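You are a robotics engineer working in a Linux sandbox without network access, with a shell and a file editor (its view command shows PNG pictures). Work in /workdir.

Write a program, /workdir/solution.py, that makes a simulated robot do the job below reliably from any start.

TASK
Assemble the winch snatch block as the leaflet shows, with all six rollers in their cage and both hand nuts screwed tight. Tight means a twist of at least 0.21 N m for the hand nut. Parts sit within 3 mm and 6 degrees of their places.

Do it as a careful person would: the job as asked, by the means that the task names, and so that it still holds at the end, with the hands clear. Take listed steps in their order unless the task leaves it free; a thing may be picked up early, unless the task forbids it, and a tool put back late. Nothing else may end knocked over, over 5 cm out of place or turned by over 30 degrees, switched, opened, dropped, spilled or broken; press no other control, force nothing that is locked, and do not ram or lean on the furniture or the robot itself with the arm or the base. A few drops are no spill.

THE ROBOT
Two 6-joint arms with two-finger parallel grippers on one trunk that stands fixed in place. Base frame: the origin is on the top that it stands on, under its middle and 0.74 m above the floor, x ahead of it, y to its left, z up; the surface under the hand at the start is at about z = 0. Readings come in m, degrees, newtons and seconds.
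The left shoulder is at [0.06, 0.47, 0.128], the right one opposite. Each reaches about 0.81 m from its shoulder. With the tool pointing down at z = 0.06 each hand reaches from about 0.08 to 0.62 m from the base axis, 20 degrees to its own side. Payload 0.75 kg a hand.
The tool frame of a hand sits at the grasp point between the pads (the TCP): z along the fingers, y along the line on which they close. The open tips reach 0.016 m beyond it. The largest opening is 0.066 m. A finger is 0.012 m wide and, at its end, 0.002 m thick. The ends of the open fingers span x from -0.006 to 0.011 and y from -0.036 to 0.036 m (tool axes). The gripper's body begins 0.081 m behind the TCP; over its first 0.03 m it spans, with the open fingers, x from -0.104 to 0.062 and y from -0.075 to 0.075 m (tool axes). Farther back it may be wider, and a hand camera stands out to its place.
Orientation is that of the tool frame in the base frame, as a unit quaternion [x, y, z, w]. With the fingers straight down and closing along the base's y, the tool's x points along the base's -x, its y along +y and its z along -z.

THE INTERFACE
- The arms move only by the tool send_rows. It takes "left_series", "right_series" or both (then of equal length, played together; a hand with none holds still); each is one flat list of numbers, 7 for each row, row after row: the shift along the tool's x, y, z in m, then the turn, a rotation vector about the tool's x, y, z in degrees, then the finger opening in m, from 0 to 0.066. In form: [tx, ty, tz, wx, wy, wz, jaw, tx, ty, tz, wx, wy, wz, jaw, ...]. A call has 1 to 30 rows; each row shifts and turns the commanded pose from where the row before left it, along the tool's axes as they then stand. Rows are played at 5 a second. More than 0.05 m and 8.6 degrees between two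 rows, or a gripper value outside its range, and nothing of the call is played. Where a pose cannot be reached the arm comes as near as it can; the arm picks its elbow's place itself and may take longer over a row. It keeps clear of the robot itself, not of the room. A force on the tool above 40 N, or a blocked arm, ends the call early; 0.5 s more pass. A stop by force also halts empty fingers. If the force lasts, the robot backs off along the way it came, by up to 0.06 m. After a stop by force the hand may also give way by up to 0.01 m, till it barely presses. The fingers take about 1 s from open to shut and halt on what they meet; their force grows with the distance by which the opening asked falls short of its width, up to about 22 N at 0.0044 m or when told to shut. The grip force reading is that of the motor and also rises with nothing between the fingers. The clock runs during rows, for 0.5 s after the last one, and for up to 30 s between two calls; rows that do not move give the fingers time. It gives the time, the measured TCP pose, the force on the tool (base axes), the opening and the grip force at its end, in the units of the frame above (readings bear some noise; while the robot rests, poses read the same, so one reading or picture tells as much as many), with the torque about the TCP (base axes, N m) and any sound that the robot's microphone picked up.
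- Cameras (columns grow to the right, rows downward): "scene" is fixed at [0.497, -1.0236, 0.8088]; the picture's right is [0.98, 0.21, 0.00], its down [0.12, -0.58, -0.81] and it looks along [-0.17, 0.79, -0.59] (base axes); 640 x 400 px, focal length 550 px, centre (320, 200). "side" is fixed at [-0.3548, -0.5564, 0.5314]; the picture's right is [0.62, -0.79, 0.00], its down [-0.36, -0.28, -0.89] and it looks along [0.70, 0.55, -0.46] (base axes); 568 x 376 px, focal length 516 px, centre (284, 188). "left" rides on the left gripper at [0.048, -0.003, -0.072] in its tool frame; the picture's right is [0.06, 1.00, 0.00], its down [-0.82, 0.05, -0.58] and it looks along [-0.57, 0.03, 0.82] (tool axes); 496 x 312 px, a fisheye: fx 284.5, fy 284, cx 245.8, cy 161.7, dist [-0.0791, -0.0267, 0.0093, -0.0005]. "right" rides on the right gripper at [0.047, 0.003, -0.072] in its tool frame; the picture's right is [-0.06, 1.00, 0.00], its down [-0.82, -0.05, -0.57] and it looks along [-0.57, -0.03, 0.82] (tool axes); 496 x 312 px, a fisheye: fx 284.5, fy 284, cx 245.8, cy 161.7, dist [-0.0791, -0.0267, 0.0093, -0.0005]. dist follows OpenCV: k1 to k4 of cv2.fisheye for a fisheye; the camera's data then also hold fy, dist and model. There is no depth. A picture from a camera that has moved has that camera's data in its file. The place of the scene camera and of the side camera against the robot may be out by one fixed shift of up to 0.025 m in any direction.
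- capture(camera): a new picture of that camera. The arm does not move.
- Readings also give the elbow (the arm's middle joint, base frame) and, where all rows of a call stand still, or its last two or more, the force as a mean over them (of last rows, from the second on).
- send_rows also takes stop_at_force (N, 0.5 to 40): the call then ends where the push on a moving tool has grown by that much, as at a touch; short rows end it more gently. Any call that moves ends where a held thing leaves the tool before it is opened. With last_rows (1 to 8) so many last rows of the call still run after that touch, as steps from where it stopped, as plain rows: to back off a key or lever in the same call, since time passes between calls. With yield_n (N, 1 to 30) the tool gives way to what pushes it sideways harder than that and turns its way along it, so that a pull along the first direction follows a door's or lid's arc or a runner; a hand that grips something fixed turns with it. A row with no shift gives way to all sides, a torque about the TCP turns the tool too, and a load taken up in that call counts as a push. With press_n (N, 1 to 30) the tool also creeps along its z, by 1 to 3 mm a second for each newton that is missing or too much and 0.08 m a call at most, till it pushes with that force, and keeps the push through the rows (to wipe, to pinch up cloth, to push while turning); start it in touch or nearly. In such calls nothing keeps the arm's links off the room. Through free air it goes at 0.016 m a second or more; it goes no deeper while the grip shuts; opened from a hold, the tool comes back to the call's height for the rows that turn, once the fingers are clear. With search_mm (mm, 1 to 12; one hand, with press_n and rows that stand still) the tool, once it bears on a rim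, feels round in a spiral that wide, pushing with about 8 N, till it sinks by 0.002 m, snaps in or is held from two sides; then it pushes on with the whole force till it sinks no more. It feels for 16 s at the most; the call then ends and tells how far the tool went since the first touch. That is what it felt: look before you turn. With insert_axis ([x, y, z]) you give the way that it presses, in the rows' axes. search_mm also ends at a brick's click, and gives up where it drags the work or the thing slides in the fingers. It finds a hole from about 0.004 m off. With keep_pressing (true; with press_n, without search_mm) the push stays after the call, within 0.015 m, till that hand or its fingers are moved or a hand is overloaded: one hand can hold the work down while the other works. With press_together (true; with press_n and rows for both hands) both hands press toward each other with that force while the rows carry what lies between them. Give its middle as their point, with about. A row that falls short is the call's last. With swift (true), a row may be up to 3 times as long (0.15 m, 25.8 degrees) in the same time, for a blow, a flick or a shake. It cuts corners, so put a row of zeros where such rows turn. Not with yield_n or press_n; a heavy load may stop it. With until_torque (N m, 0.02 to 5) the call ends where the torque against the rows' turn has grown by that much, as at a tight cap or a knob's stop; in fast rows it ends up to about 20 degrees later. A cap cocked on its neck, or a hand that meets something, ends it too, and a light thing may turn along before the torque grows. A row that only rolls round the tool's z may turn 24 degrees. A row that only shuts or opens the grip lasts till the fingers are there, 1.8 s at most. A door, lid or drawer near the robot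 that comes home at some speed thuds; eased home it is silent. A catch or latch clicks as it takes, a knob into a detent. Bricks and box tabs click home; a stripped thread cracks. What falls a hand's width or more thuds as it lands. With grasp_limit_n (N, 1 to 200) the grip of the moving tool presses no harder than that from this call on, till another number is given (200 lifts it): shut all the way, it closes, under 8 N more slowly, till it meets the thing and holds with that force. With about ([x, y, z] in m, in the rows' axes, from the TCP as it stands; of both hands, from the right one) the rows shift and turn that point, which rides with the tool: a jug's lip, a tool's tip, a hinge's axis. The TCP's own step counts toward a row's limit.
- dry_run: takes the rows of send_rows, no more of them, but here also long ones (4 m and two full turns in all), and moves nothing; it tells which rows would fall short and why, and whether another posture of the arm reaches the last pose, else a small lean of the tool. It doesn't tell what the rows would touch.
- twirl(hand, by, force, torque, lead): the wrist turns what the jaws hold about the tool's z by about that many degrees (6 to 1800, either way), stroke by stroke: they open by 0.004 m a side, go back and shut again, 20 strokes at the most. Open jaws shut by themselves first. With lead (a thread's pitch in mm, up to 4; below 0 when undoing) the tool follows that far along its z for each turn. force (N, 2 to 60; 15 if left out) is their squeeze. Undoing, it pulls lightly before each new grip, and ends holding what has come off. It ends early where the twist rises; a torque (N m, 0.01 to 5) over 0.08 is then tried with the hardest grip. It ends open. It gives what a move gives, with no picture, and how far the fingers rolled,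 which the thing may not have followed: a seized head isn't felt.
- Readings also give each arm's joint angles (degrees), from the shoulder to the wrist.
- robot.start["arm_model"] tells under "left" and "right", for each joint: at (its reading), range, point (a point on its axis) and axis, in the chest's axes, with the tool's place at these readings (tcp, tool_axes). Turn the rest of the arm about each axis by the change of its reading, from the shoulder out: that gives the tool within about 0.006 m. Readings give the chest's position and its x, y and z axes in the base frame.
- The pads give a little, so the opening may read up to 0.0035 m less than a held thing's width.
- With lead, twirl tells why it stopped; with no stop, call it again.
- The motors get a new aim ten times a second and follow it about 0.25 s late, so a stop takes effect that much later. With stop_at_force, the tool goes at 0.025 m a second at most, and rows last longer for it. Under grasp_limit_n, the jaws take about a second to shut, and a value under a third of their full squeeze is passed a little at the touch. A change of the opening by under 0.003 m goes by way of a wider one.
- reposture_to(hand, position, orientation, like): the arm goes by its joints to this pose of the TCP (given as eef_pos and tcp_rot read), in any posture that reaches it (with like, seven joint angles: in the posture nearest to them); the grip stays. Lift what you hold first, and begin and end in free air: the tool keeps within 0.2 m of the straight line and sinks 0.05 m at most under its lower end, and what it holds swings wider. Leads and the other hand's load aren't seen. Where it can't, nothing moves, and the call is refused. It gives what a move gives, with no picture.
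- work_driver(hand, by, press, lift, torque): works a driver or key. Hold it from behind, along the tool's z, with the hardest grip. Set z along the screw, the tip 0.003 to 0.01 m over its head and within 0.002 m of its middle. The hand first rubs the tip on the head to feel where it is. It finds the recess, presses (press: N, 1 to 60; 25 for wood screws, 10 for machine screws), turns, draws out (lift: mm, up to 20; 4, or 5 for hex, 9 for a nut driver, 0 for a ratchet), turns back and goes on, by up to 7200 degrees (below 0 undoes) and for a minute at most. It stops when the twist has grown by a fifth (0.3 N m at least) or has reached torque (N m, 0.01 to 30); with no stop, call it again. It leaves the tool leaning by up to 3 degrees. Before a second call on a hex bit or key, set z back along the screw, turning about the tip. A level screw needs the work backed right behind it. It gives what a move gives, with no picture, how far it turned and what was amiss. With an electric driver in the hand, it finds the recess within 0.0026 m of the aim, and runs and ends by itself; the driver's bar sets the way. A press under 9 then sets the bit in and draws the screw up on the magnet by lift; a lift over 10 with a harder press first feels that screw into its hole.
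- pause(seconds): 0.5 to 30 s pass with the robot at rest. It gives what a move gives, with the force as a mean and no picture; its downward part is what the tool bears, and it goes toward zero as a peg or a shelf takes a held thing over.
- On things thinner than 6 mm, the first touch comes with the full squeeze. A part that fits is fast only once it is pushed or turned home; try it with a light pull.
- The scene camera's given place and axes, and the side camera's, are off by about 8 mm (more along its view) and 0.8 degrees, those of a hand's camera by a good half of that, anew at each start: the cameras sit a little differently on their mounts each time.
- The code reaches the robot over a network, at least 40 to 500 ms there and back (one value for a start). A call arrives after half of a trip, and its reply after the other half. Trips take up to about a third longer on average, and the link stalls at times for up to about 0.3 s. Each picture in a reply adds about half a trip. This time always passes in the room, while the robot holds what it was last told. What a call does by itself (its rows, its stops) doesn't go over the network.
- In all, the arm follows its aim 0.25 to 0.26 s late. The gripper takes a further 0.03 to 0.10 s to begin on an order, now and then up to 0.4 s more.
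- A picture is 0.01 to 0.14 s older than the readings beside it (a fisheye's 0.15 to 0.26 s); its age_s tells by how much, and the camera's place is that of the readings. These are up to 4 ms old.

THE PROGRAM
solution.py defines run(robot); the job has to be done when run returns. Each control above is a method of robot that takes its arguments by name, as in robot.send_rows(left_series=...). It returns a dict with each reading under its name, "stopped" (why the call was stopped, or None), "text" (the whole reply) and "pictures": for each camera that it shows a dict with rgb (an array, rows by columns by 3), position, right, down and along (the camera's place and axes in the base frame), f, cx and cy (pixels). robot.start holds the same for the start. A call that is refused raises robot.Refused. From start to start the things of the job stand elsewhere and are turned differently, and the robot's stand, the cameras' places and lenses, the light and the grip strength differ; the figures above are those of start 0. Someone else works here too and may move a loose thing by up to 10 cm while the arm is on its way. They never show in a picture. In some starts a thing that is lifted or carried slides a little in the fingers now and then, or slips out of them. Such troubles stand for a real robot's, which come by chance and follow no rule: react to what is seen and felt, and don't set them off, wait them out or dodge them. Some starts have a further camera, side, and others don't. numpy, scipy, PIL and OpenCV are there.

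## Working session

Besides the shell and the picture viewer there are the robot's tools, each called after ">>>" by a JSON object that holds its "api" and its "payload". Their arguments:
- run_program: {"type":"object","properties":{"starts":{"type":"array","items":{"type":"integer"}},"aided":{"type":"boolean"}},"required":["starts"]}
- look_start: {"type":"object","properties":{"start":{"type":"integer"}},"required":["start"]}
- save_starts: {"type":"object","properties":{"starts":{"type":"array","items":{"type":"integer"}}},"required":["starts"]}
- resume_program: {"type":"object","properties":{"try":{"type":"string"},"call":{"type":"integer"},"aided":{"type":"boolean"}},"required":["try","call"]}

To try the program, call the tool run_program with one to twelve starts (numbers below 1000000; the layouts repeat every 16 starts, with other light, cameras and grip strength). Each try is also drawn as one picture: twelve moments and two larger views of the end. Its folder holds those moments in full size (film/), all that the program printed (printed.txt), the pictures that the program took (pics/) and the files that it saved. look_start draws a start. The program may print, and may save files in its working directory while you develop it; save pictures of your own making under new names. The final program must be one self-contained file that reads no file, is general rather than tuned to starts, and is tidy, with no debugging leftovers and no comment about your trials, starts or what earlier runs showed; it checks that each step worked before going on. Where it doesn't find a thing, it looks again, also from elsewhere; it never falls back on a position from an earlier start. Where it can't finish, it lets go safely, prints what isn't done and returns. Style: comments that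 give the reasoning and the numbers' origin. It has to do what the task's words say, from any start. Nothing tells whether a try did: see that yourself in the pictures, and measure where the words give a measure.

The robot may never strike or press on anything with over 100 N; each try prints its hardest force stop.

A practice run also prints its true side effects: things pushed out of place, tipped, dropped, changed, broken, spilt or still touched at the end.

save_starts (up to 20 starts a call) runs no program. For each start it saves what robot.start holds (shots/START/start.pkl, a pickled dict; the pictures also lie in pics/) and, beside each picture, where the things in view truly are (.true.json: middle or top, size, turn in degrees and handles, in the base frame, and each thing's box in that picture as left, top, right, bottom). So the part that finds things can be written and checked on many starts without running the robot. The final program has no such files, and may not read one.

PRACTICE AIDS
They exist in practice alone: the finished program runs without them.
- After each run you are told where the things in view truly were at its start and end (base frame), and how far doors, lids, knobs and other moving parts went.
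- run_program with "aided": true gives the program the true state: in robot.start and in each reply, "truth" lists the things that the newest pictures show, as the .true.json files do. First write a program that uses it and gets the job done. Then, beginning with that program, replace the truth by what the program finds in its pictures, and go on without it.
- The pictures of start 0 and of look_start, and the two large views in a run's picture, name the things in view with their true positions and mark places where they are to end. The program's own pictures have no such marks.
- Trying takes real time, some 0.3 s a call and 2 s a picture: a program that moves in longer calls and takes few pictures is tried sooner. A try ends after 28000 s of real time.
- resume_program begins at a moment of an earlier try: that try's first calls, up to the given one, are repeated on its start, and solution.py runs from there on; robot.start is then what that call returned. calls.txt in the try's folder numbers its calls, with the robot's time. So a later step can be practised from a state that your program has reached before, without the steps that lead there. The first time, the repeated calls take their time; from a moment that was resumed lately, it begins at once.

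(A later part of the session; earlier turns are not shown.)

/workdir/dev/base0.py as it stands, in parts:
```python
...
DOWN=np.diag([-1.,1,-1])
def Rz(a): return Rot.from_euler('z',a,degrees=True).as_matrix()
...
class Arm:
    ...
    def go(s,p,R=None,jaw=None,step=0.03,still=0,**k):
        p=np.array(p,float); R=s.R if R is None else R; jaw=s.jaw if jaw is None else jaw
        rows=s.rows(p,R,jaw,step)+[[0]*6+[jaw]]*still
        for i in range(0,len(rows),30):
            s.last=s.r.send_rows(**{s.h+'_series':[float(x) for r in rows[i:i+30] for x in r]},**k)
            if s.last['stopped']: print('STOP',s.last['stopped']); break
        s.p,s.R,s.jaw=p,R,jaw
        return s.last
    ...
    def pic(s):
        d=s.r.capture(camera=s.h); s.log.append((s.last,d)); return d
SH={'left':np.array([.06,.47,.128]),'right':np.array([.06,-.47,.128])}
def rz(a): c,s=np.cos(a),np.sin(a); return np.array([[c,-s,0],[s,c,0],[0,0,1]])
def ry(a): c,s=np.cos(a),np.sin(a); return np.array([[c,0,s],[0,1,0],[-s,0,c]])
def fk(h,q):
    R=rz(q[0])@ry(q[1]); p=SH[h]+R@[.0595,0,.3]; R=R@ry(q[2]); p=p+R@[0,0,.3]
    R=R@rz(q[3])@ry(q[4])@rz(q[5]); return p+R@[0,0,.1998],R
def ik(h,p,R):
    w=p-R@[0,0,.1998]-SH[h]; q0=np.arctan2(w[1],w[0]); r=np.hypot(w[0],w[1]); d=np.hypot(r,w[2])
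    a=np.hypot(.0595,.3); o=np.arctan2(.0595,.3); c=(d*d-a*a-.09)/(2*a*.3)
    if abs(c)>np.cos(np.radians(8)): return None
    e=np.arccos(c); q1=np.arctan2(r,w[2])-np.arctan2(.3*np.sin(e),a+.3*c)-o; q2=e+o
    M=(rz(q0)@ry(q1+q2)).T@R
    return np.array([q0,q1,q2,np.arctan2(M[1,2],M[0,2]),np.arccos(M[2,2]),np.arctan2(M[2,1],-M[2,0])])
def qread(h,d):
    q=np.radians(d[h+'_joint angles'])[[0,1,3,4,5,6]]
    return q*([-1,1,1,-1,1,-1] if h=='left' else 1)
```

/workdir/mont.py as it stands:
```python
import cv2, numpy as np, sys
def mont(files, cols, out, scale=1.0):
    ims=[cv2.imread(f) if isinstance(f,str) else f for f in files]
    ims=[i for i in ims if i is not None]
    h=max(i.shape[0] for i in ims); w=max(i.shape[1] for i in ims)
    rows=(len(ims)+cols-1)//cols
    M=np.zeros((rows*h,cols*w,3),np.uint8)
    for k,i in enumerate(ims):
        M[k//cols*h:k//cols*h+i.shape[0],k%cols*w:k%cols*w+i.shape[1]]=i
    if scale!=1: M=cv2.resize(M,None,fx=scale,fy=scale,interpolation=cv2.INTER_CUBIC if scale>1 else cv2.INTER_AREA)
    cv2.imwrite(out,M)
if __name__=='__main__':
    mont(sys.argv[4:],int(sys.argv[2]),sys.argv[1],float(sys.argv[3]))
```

View /workdir/v/a.png

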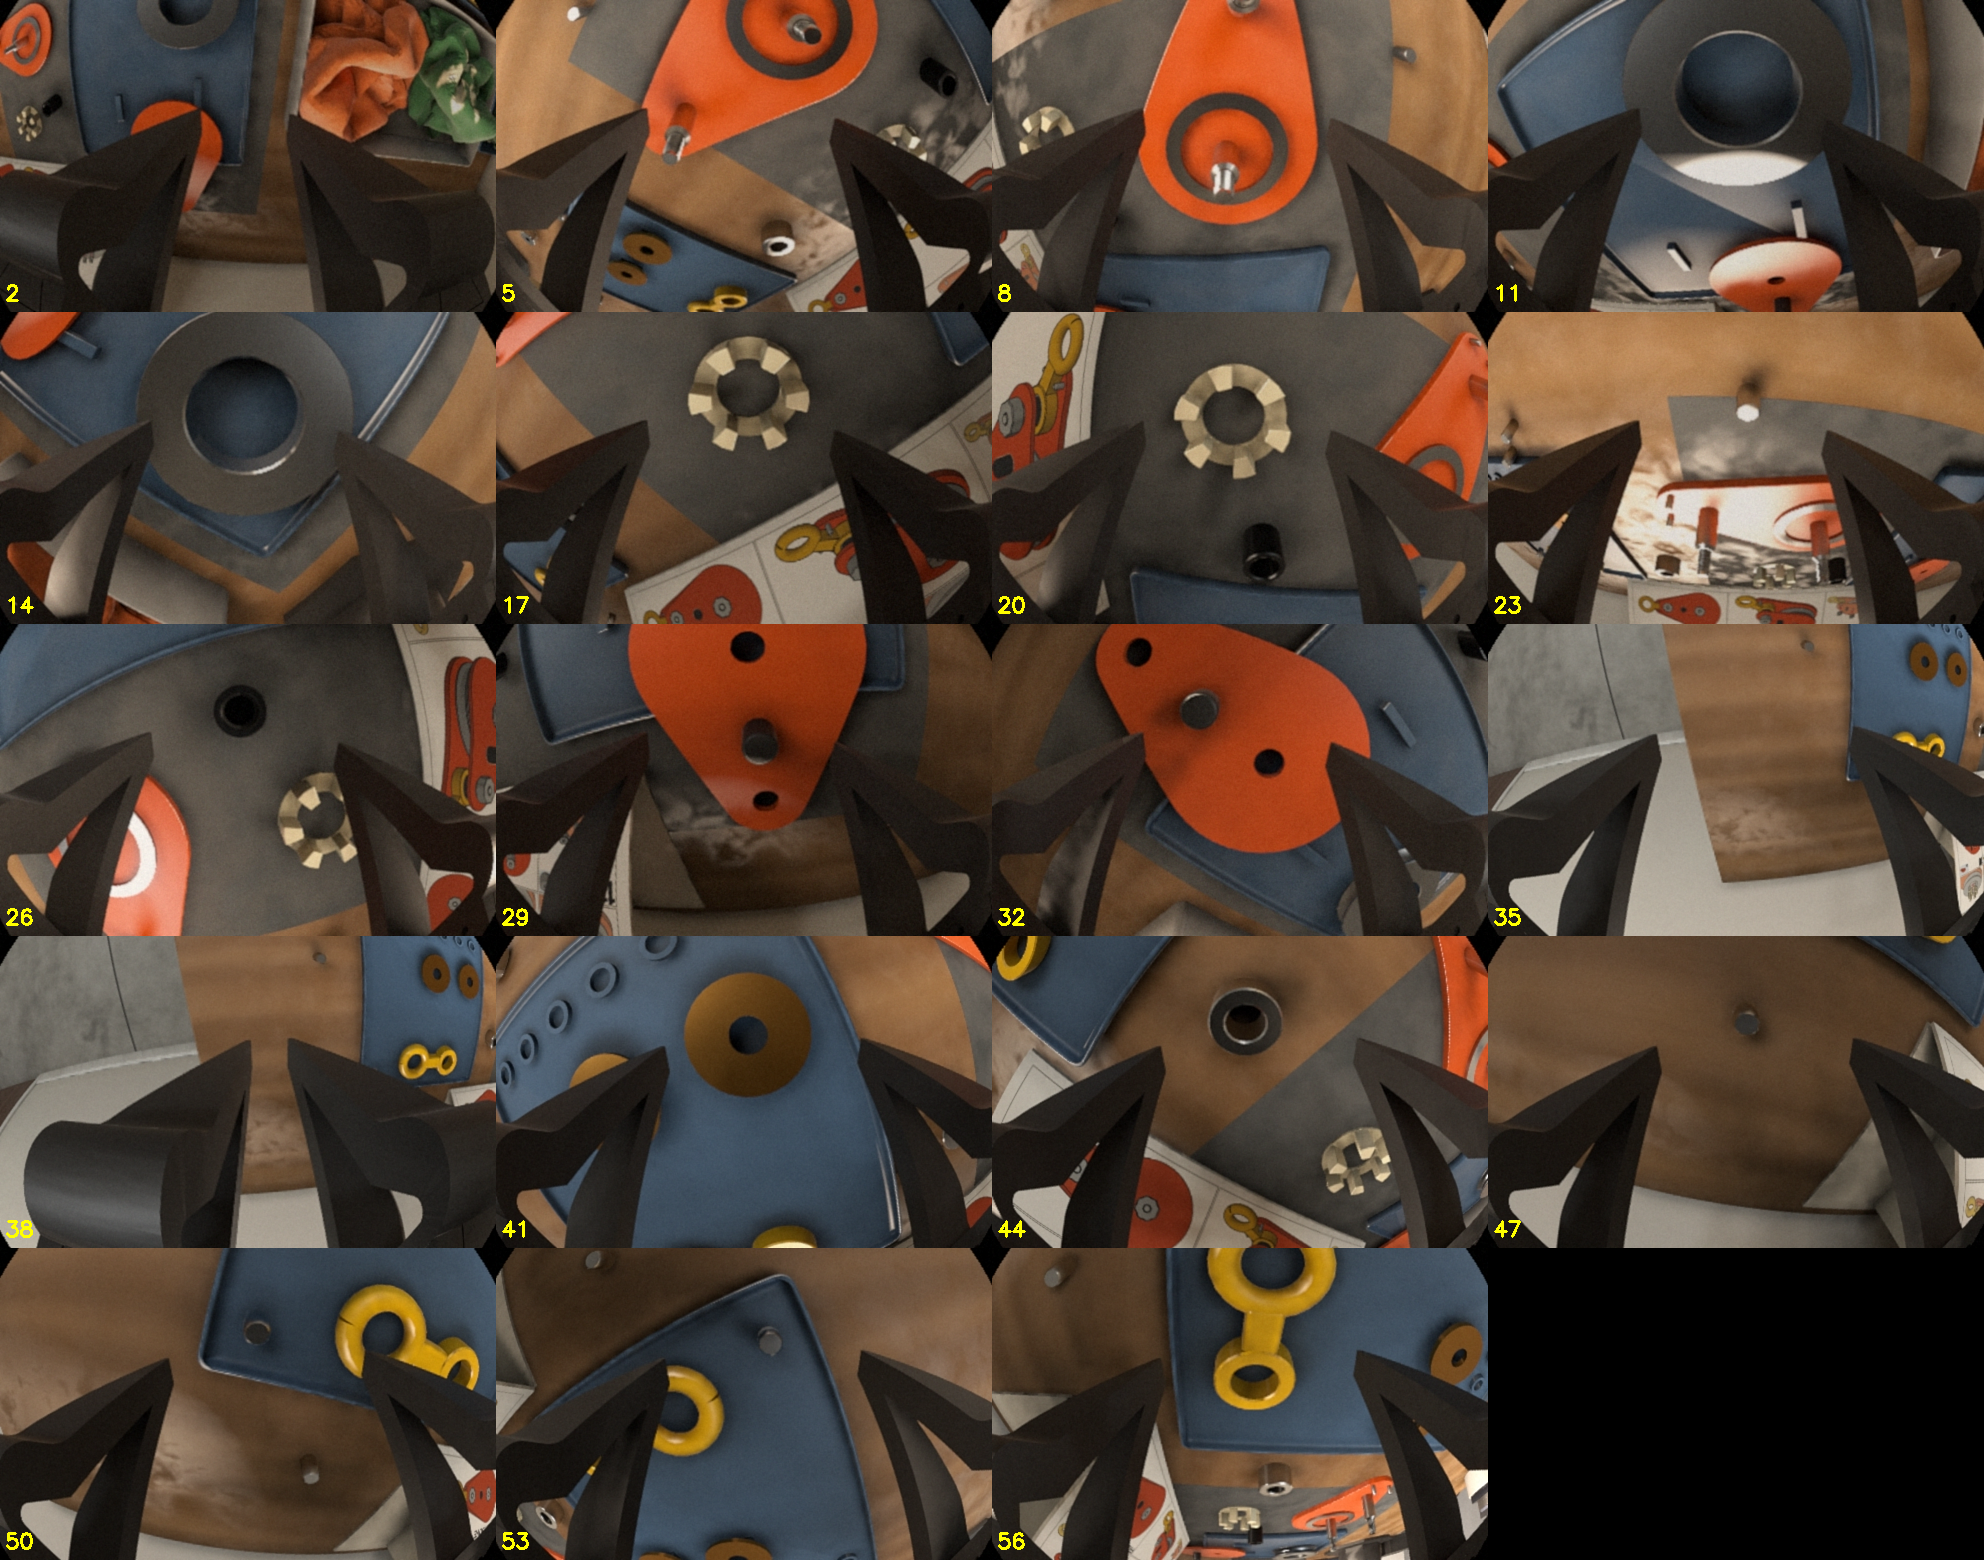

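```bash
cd /workdir
python3 - <<'E'
import pickle,cv2,numpy as np
from mont import mont
def proj(pic,P):
    v=np.array([pic['right'],pic['down'],pic['along']])@(P-pic['position']); r=np.hypot(v[0],v[1]); t=np.arctan2(r,v[2]); k=pic['dist']
    td=t*(1+k[0]*t**2+k[1]*t**4+k[2]*t**6+k[3]*t**8); return pic['cx']+pic['f']*td*v[0]/r,pic['cy']+pic['fy']*td*v[1]/r
ims=[]
def crop(l,P,w=60):
    u,v=proj(l[4],P); im=l[4]['rgb'][:,:,::-1].astype(np.float32)/255
    c=cv2.getRectSubPix(im,(2*w,2*w),(float(round(u)),float(round(v))))
    return cv2.resize((c**.7*255).astype(np.uint8),(320,320),interpolation=cv2.INTER_CUBIC)[::-1,::-1]
D={s:pickle.load(open(f'runs/004_start{s}/log.pkl','rb')) for s in (2,10,14)}
for s,i,o in ((2,7,-.039),(10,7,-.039),(14,7,-.039),(2,5,.056),(10,5,.056),(14,8,-.039)):
    l=D[s][i];t=l[5];a=np.radians(t['yaw']); ims.append(crop(l,np.array(t['centre'])+o*np.array([np.cos(a),np.sin(a),0])))
for s,i in ((10,17),(10,18),(10,19),(14,18),(14,19),(2,19),(10,56),(10,57),(10,58),(14,62),(14,63),(14,64),(10,37),(14,37),(14,38),(14,52),(14,53),(14,54),(10,40),(10,41),(10,42),(14,41),(14,45),(14,50)):
    l=D[s][i]; ims.append(crop(l,np.array(l[5]['centre']),80 if 'cage' in l[5]['name'] else 40 if 'steel' in l[5]['name'] else 60))
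mont(ims,6,'v/a.png')
E
```

```text
(no output)
```

View /workdir/v/a.png

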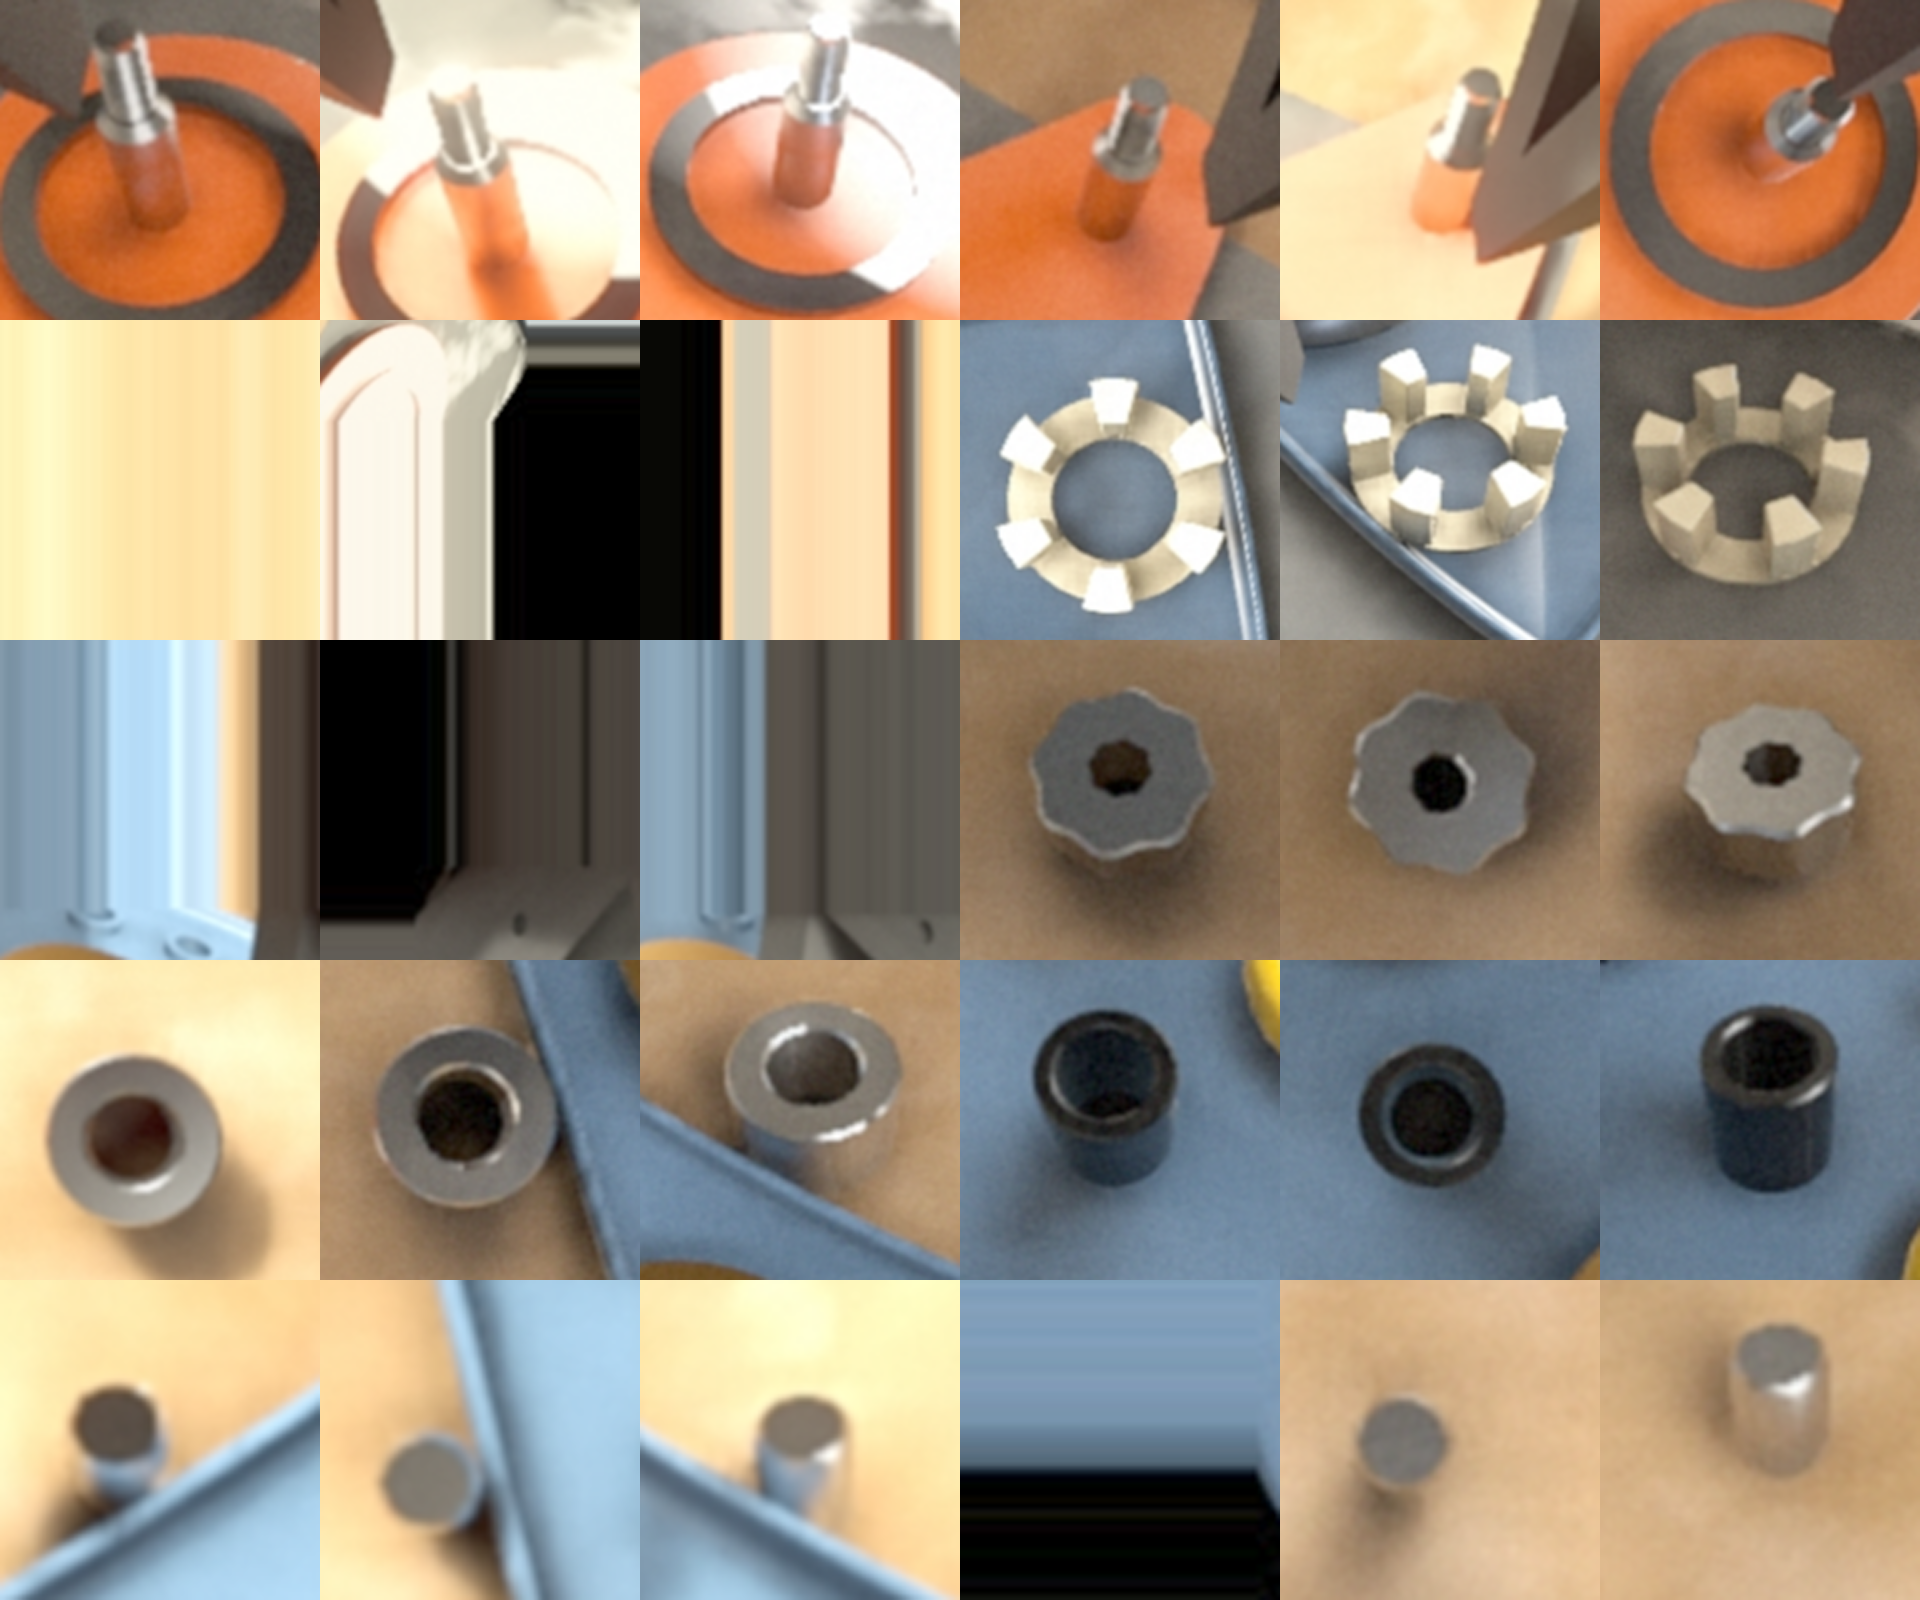

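```bash
cd /workdir; cat >> dev/base0.py <<'E'
def jac(h,q):
    p,_=fk(h,q); R0=rz(q[0]); R1=R0@ry(q[1]); e=SH[h]+R1@[.0595,0,.3]; R2=R1@ry(q[2]); w=e+R2@[0,0,.3]; R3=R2@rz(q[3]); R4=R3@ry(q[4])
    ax=np.array([[0,0,1],R0[:,1],R0[:,1],R2[:,2],R3[:,1],R4[:,2]]); at=np.array([SH[h],SH[h],e,w,w,w])
    return np.vstack([np.cross(ax,p-at).T,ax.T])
def qfuse(h,d):
    q=qread(h,d); p,R=fk(h,q); J=jac(h,q)
    r=np.r_[np.array(d[h+'_eef_pos'])-p,(Rot.from_quat(d[h+'_tcp_rot'])*Rot.from_matrix(R).inv()).as_rotvec()]
    w=np.r_[[1/.00012]*3,[1/.0006]*3]
    A=np.vstack([J*w[:,None],np.eye(6)/.0005]); return q+np.linalg.lstsq(A,np.r_[r*w,np.zeros(6)],rcond=None)[0]
def tau(h,d):
    return jac(h,qread(h,d)).T@np.r_[d.get(h+'_mean force',d[h+'_wrist_force']),d[h+'_torque']]
E
cat dev/base0.py > solution.py; cat >> solution.py <<'E'
def run(robot):
    L=Arm(robot,'left'); R=Arm(robot,'right')
    R.go([.33,-.45,.25])
    log=[];A=L
    def rec(tag): log.append((tag,A.p.copy(),A.R.copy(),A.last))
    p=np.array([.3,.1,.14]); A.go(p,Rz(-55)@DOWN,still=2); rec('start')
    for i in range(6):
        A.go(p+[0,0,.04]); A.go(p,step=.01,still=2); rec('repeat')
    for i in range(20):
        A.go(A.p+[0,0,-.0005]); rec('down')
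    for i in range(20):
        A.go(A.p+Rz(-55)@[0,.0005,0]); rec('side')
    for i in range(12):
        A.go(A.p+Rz(-55)@[.003,0,0]); rec('out')
    for i in range(8):
        A.last=robot.pause(seconds=4); rec('pause')
    pickle.dump(log,open('log.pkl','wb'))
E
```

```text
(no output)
```

>>> {"api": "run_program", "payload": {"starts": [0]}}

```text
start 0: the program ran to its end; ended at 104 s after 74 calls; force stops 0; side effects: none; picture: runs/005_start0/film.png
truly, at the start (base frame, m): lower cheek middle [0.198, 0.082, 0.031], turned -149.0 degrees; thrust washer middle [0.333, -0.133, 0.014], turned -90.0 degrees; thrust washer middle [0.333, -0.211, 0.014], turned -90.0 degrees; inner race middle [0.492, -0.219, 0.015], turned 173.0 degrees; rope sheave middle [0.303, 0.397, 0.015], turned -90.0 degrees; roller cage middle [0.421, 0.131, 0.01], turned 149.0 degrees; steel roller middle [0.456, -0.124, 0.014], turned -21.0 degrees; steel roller middle [0.321, -0.062, 0.01], turned -143.0 degrees; steel roller middle [0.322, -0.307, 0.014], turned 67.0 degrees; steel roller middle [0.196, -0.268, 0.01], turned -83.0 degrees; steel roller middle [0.222, -0.065, 0.01], turned -144.0 degrees; steel roller middle [0.299, -0.36, 0.01], turned -139.0 degrees; spacer bush middle [0.134, -0.269, 0.015], turned -171.0 degrees; anchor eye middle [0.12, -0.16, 0.008], turned -143.0 degrees; upper cheek middle [0.437, 0.354, 0.024], turned -90.0 degrees; hand nut middle [0.57, -0.202, 0.009], turned 167.0 degrees
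truly, at the end (base frame, m): lower cheek middle [0.198, 0.082, 0.031], turned -149.0 degrees; thrust washer middle [0.333, -0.133, 0.014], turned -90.0 degrees; thrust washer middle [0.333, -0.211, 0.014], turned -90.0 degrees; inner race middle [0.492, -0.219, 0.015], turned 173.0 degrees; rope sheave middle [0.303, 0.397, 0.015], turned -90.0 degrees; roller cage middle [0.421, 0.131, 0.01], turned 149.0 degrees; steel roller middle [0.456, -0.124, 0.014], turned -21.0 degrees; steel roller middle [0.321, -0.062, 0.01], turned -143.0 degrees; steel roller middle [0.322, -0.307, 0.014], turned 67.0 degrees; steel roller middle [0.196, -0.268, 0.01], turned -83.0 degrees; steel roller middle [0.222, -0.065, 0.01], turned -144.0 degrees; steel roller middle [0.299, -0.36, 0.01], turned -139.0 degrees; spacer bush middle [0.134, -0.269, 0.015], turned -171.0 degrees; anchor eye middle [0.12, -0.16, 0.008], turned -143.0 degrees; upper cheek middle [0.437, 0.354, 0.024], turned -90.0 degrees; hand nut middle [0.57, -0.202, 0.009], turned 167.0 degrees
```

```bash
cd /workdir; cat > dev/showlog.py <<'E'
import sys; sys.path.insert(0,'dev')
from base0 import *
f=lambda v,n=2:' '.join(f'{x:6.{n}f}' for x in v)
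for tag,p,R,d in pickle.load(open(sys.argv[1]+'/log.pkl','rb')):
    q=ik('left',p,R); qm=qfuse('left',d)
    print(f'{tag:7s}',f(rz(q[0]).T@(np.array(d['left_eef_pos'])-p)*1000,1),'|',f(np.degrees(qm-q)),'|',f(tau('left',d)))
E
python3 dev/showlog.py runs/005_start0
```

```text
start      0.2   -0.4   -8.0 |   0.07   0.95   0.10  -0.31  -0.14   0.24 |  -0.18  -0.25  -3.64  -0.01  -2.43  -0.00
repeat     0.2   -0.4    1.4 |   0.09  -0.07  -0.20  -0.31   0.16   0.25 |  -0.06  -1.09  -2.76  -0.13  -1.38  -0.08
repeat     0.7   -0.2    2.0 |   0.12  -0.10  -0.23  -0.31   0.11   0.32 |   0.19  -1.09  -2.49   0.05  -1.18  -0.00
repeat     0.4   -0.4    2.7 |   0.11  -0.21  -0.20  -0.33   0.11   0.22 |  -0.05  -1.11  -2.26  -0.04  -0.98   0.01
repeat    -0.5   -0.3    2.4 |   0.11  -0.30  -0.03  -0.31   0.18   0.22 |   0.02  -0.98  -2.32  -0.01  -1.10  -0.00
repeat     0.1   -0.3    3.4 |   0.10  -0.31  -0.20  -0.30   0.17   0.25 |   0.06  -1.03  -2.09  -0.00  -0.87  -0.03
repeat     0.2   -0.0    3.4 |   0.13  -0.37  -0.12  -0.30   0.08   0.32 |  -0.14  -1.24  -2.34  -0.06  -0.97  -0.00
down       0.1   -0.1    3.7 |   0.13  -0.38  -0.17  -0.30   0.16   0.32 |  -0.17  -1.25  -2.25  -0.09  -0.92  -0.01
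down       0.0    0.0    4.0 |   0.13  -0.42  -0.17  -0.30   0.22   0.32 |   0.32  -0.66  -1.64   0.12  -0.76  -0.00
down       0.4    0.0    4.4 |   0.13  -0.42  -0.22  -0.30   0.17   0.33 |   0.30  -1.09  -1.50   0.11  -0.41  -0.00
down       0.1   -0.1    3.2 |   0.13  -0.42  -0.01  -0.30   0.01   0.32 |   0.28  -1.84  -2.69   0.14  -0.92   0.01
down       0.0    0.0    3.5 |   0.13  -0.44  -0.04  -0.30   0.04   0.33 |   0.11  -0.27  -0.10   0.04   0.09  -0.04
down       0.1    0.0    3.9 |   0.14  -0.44  -0.09  -0.30   0.10   0.33 |  -0.04  -0.88  -1.13  -0.01  -0.23  -0.00
down       0.1    0.0    4.3 |   0.15  -0.45  -0.15  -0.31   0.18   0.29 |  -0.19  -0.72  -0.95  -0.09  -0.19  -0.03
down      -0.1    0.2    4.5 |   0.15  -0.48  -0.16  -0.28   0.18   0.29 |   0.38  -1.27  -1.85   0.16  -0.55   0.03
down       0.2    0.1    4.6 |   0.15  -0.49  -0.14  -0.29   0.10   0.29 |  -0.40  -0.97  -1.29  -0.22  -0.34   0.01
down       0.1    0.4    4.9 |   0.18  -0.51  -0.20  -0.31   0.16   0.31 |   0.10  -0.96  -1.46   0.01  -0.44  -0.01
down       0.1    0.4    5.2 |   0.17  -0.51  -0.26  -0.28   0.26   0.30 |   0.13  -0.89  -1.44   0.04  -0.44  -0.02
down       0.1    0.4    5.5 |   0.17  -0.55  -0.24  -0.30   0.24   0.34 |   0.21  -1.21  -1.46   0.12  -0.33   0.01
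down       0.7   -0.1    5.5 |   0.13  -0.53  -0.28  -0.30   0.14   0.32 |  -0.04  -1.64  -2.09  -0.03  -0.59  -0.00
down       0.6   -0.0    5.8 |   0.14  -0.56  -0.29  -0.31   0.22   0.33 |  -0.05  -1.64  -1.92  -0.05  -0.46  -0.02
down       0.8   -0.0    6.1 |   0.13  -0.57  -0.34  -0.30   0.21   0.32 |   0.50  -1.15  -1.55   0.19  -0.42  -0.00
down       0.4    0.0    6.5 |   0.13  -0.60  -0.36  -0.29   0.31   0.33 |   0.33  -1.48  -1.77   0.08  -0.44  -0.03
down       0.9    0.0    6.5 |   0.14  -0.62  -0.35  -0.31   0.17   0.33 |   0.10  -1.50  -1.68   0.04  -0.33   0.04
down       0.5   -0.2    5.8 |   0.13  -0.62  -0.20  -0.31   0.10   0.28 |   0.12  -1.63  -2.04   0.05  -0.55  -0.01
down       0.3   -0.2    5.9 |   0.13  -0.65  -0.19  -0.31   0.16   0.29 |   0.21  -1.41  -1.80   0.06  -0.47  -0.01
down       0.2    0.1    6.1 |   0.15  -0.63  -0.23  -0.30   0.18   0.29 |  -0.18  -1.26  -1.44  -0.10  -0.29   0.03
side       0.2   -0.4    5.9 |   0.09  -0.61  -0.23  -0.30   0.18   0.23 |  -0.09  -1.50  -1.30  -0.05  -0.04  -0.00
side       0.2   -0.9    5.7 |   0.02  -0.61  -0.18  -0.30   0.14   0.16 |   0.30  -1.15  -0.71   0.11   0.24  -0.01
side       0.3   -1.4    5.1 |  -0.05  -0.59  -0.10  -0.30   0.03   0.10 |   0.13  -1.31  -1.93   0.06  -0.61   0.02
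side       0.4   -1.3    5.1 |  -0.03  -0.59  -0.11  -0.30   0.03   0.07 |  -0.26  -1.32  -1.56  -0.12  -0.42  -0.03
side       0.3   -1.1    5.0 |  -0.00  -0.59  -0.10  -0.30   0.03   0.10 |  -0.18  -0.30  -0.36  -0.11  -0.15  -0.03
side       0.1   -1.3    4.7 |  -0.05  -0.60  -0.03  -0.29   0.01   0.04 |  -0.25  -0.98  -0.87  -0.17  -0.21  -0.06
side       0.1   -1.6    4.6 |  -0.08  -0.59  -0.03  -0.29   0.01   0.05 |   0.07   0.24   1.11   0.00   0.68  -0.02
side      -0.0   -1.9    4.7 |  -0.09  -0.60  -0.02  -0.31   0.02   0.07 |  -0.00  -0.00   0.94   0.01   0.65  -0.01
side      -0.0   -2.0    4.6 |  -0.13  -0.57  -0.07  -0.30   0.04   0.01 |  -0.40  -0.20   0.82  -0.20   0.68  -0.03
side       0.2   -1.8    4.6 |  -0.10  -0.55  -0.09  -0.30   0.03   0.05 |  -0.46   0.02   1.11  -0.22   0.76  -0.02
side       0.2   -1.6    4.3 |  -0.07  -0.56  -0.01  -0.31  -0.06   0.08 |  -0.09  -1.34  -1.90  -0.05  -0.59  -0.03
side       0.1   -1.8    4.2 |  -0.10  -0.56  -0.00  -0.29  -0.06   0.02 |  -0.06  -0.21   0.81  -0.01   0.64  -0.02
side       0.3   -1.6    4.3 |  -0.08  -0.55  -0.02  -0.30  -0.06   0.05 |  -0.47  -0.89  -0.81  -0.20  -0.08  -0.02
side       0.2   -1.9    4.2 |  -0.09  -0.55  -0.01  -0.32  -0.06   0.07 |  -0.46  -0.04   0.90  -0.23   0.68  -0.04
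side       0.2   -2.1    4.2 |  -0.13  -0.52  -0.04  -0.31  -0.05   0.02 |  -0.16  -0.21   0.60  -0.09   0.54  -0.02
side       0.4   -2.0    4.0 |  -0.11  -0.49  -0.05  -0.31  -0.07   0.05 |  -0.02  -0.89  -1.26  -0.03  -0.42  -0.01
side       0.4   -1.9    3.8 |  -0.09  -0.46  -0.05  -0.33  -0.05   0.12 |  -0.56  -1.04  -1.43  -0.24  -0.45   0.02
side       0.3   -1.8    3.6 |  -0.09  -0.45  -0.04  -0.32  -0.06   0.14 |  -0.23  -0.96  -1.31  -0.12  -0.38  -0.04
side       0.2   -2.1    3.5 |  -0.12  -0.45  -0.03  -0.33  -0.05   0.09 |  -0.21   0.22   0.97  -0.08   0.53   0.00
side       0.2   -1.4    3.5 |  -0.04  -0.45  -0.02  -0.33  -0.05   0.20 |  -0.18   0.45   1.77  -0.07   1.00  -0.05
out       -1.8   -1.2    4.8 |  -0.00  -0.99   0.52  -0.31  -0.17   0.21 |   0.03   1.21   4.12  -0.01   2.34  -0.02
out       -1.8   -1.1    3.6 |   0.01  -0.94   0.72  -0.33  -0.41   0.21 |  -0.28   1.10   3.99  -0.12   2.31  -0.02
out       -2.1   -0.9    3.8 |   0.02  -0.95   0.71  -0.32  -0.33   0.22 |  -0.14   1.08   3.71  -0.03   2.13  -0.02
out       -2.2   -1.1    3.8 |   0.00  -0.97   0.76  -0.33  -0.35   0.21 |   0.03   0.72   3.84   0.03   2.39  -0.03
out       -2.3   -1.0    4.3 |   0.01  -1.04   0.76  -0.32  -0.29   0.21 |   0.09   1.47   3.95   0.09   2.16   0.00
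out       -2.3   -0.9    4.4 |   0.02  -1.05   0.77  -0.31  -0.31   0.20 |  -0.25   1.17   3.88  -0.08   2.25  -0.01
out       -2.3   -1.1    4.4 |   0.00  -1.02   0.75  -0.32  -0.31   0.19 |   0.03   1.02   3.56   0.02   2.09  -0.02
out       -2.5   -0.8    4.5 |   0.02  -1.05   0.77  -0.31  -0.28   0.20 |  -0.34   1.48   4.24  -0.15   2.41   0.01
out       -2.8   -0.9    4.4 |   0.02  -1.12   0.92  -0.29  -0.33   0.15 |  -0.29   1.23   3.88  -0.07   2.28   0.02
out       -2.0   -0.8    4.2 |   0.03  -0.95   0.69  -0.32  -0.30   0.15 |  -0.49   1.53   4.01  -0.17   2.29  -0.01
out       -1.9   -0.8    5.1 |   0.03  -0.97   0.57  -0.32  -0.16   0.15 |  -0.07   1.24   3.82   0.02   2.31   0.00
out       -1.5   -1.1    4.4 |   0.01  -0.89   0.57  -0.32  -0.24   0.14 |  -0.07   1.51   4.35  -0.02   2.61  -0.04
pause     -0.8   -0.9    4.6 |   0.02  -0.75   0.30  -0.32  -0.13   0.14 |  -0.12   0.98   3.36  -0.02   2.13   0.02
pause     -0.3   -0.7    4.6 |   0.06  -0.67   0.19  -0.33  -0.12   0.16 |  -0.11   0.39   2.25  -0.03   1.53  -0.01
pause     -0.1   -0.7    4.4 |   0.06  -0.59   0.10  -0.33  -0.10   0.16 |  -0.13   0.13   1.55  -0.09   1.11  -0.01
pause      0.1   -0.7    4.1 |   0.06  -0.56   0.10  -0.33  -0.12   0.16 |  -0.05   0.04   1.19  -0.02   0.88  -0.02
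pause     -0.1   -0.6    3.9 |   0.06  -0.51   0.07  -0.29  -0.05   0.16 |  -0.01  -0.03   0.92  -0.03   0.74  -0.02
pause     -0.0   -0.5    3.6 |   0.07  -0.48   0.07  -0.29  -0.06   0.16 |  -0.05  -0.17   0.68  -0.01   0.61  -0.03
pause     -0.0   -0.3    3.4 |   0.09  -0.43   0.05  -0.30  -0.04   0.17 |  -0.06  -0.17   0.53   0.00   0.49   0.02
pause     -0.0   -0.3    3.2 |   0.10  -0.39   0.00  -0.31  -0.02   0.23 |  -0.02  -0.16   0.43  -0.00   0.40   0.00
```

```bash
cd /workdir
cat > dev/vis0.py <<'E'
import sys; sys.path.insert(0,'/workdir/dev'); sys.path.insert(0,'/workdir')
from base0 import *
import cv2, json, glob
from mont import mont
K=np.array([-0.0791,-0.0267,0.0093,-0.0005])
def projc(v):
    r=np.hypot(v[...,0],v[...,1])+1e-12; t=np.arctan2(r,v[...,2]); t=np.minimum(t,1.3); t2=t*t
    td=t*(1+t2*(K[0]+t2*(K[1]+t2*(K[2]+t2*K[3]))))/r
    return np.stack([245.8+284.5*td*v[...,0],161.7+284.*td*v[...,1]],-1)
def campose(pic):
    R=np.array([pic['right'],pic['down'],pic['along']]).T; u,_,vt=np.linalg.svd(R); return np.array(pic['position']),u@vt
def proj(C,R,P): return projc((P-C)@R)
def arc(r,z,c=(0,0),a0=0,a1=2*np.pi,n=48):
    a=a0+(np.arange(n)+.5)/n*(a1-a0)
    return np.c_[c[0]+r*np.cos(a),c[1]+r*np.sin(a),np.full(n,z),-np.sin(a),np.cos(a),np.zeros(n)]
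def seg(a,b,n=20):
    a,b=np.array(a,float),np.array(b,float); t=(np.arange(n)+.5)[:,None]/n
    return np.c_[a+t*(b-a),np.tile((b-a)/np.linalg.norm(b-a),(n,1))]
def pear(R,r,d,z):
    a=np.arccos((R-r)/d); c,s=np.cos(a),np.sin(a)
    return [arc(R,z,a0=a,a1=2*np.pi-a,n=70),arc(r,z,(d,0),-a,a,20),seg([R*c,R*s,z],[d+r*c,r*s,z],26),seg([R*c,-R*s,z],[d+r*c,-r*s,z],26)]
def truth(s):
    seen={}
    for f in glob.glob(f'/workdir/shots/{s%16}/pics/*.true.json'):
        for t in json.load(open(f))['things']: seen[(t['name'],tuple(t['centre']))]=t
    return [seen[k] for k in sorted(seen)]
E
python3 - <<'E'
import sys; sys.path.insert(0,'dev')
from vis0 import *
# orthophotos of cheeks for first dimensions + overlays with nominal poses
ims=[]
for s in (0,3):
  L=pickle.load(open(f'runs/003_start{s}/log.pkl','rb'))
  for l in L[1:72:12]:
    C,R=campose(l[4]); im=l[4]['rgb'][:,:,::-1].copy()
    for t in truth(s):
        n=t['name']; c=np.array(t['centre'])*1000; c[2]=0
        if n=='lower cheek': E=np.vstack(pear(61,22,117,8)+[arc(29,12),arc(38,12),arc(5,63),arc(5,63,(95,0))]); E[:,0]-=39
        elif n=='upper cheek': E=np.vstack(pear(61,26,95,20)+[arc(8,20),arc(8,20,(95,0))]); E[:,0]-=30
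        else: E=arc(t['size'][0]*500,t['foot_top_z'][1]*1000)
        uv=proj(C,R,(E[:,:3]@Rz(t['yaw']).T+c)/1000).round().astype(int)
        for u,v in uv:
            if 0<=u<496 and 0<=v<312: im[v,u]=(0,255,0)
    ims.append(im)
mont(ims,4,'v/a.png')
E
```

```text
(no output)
```

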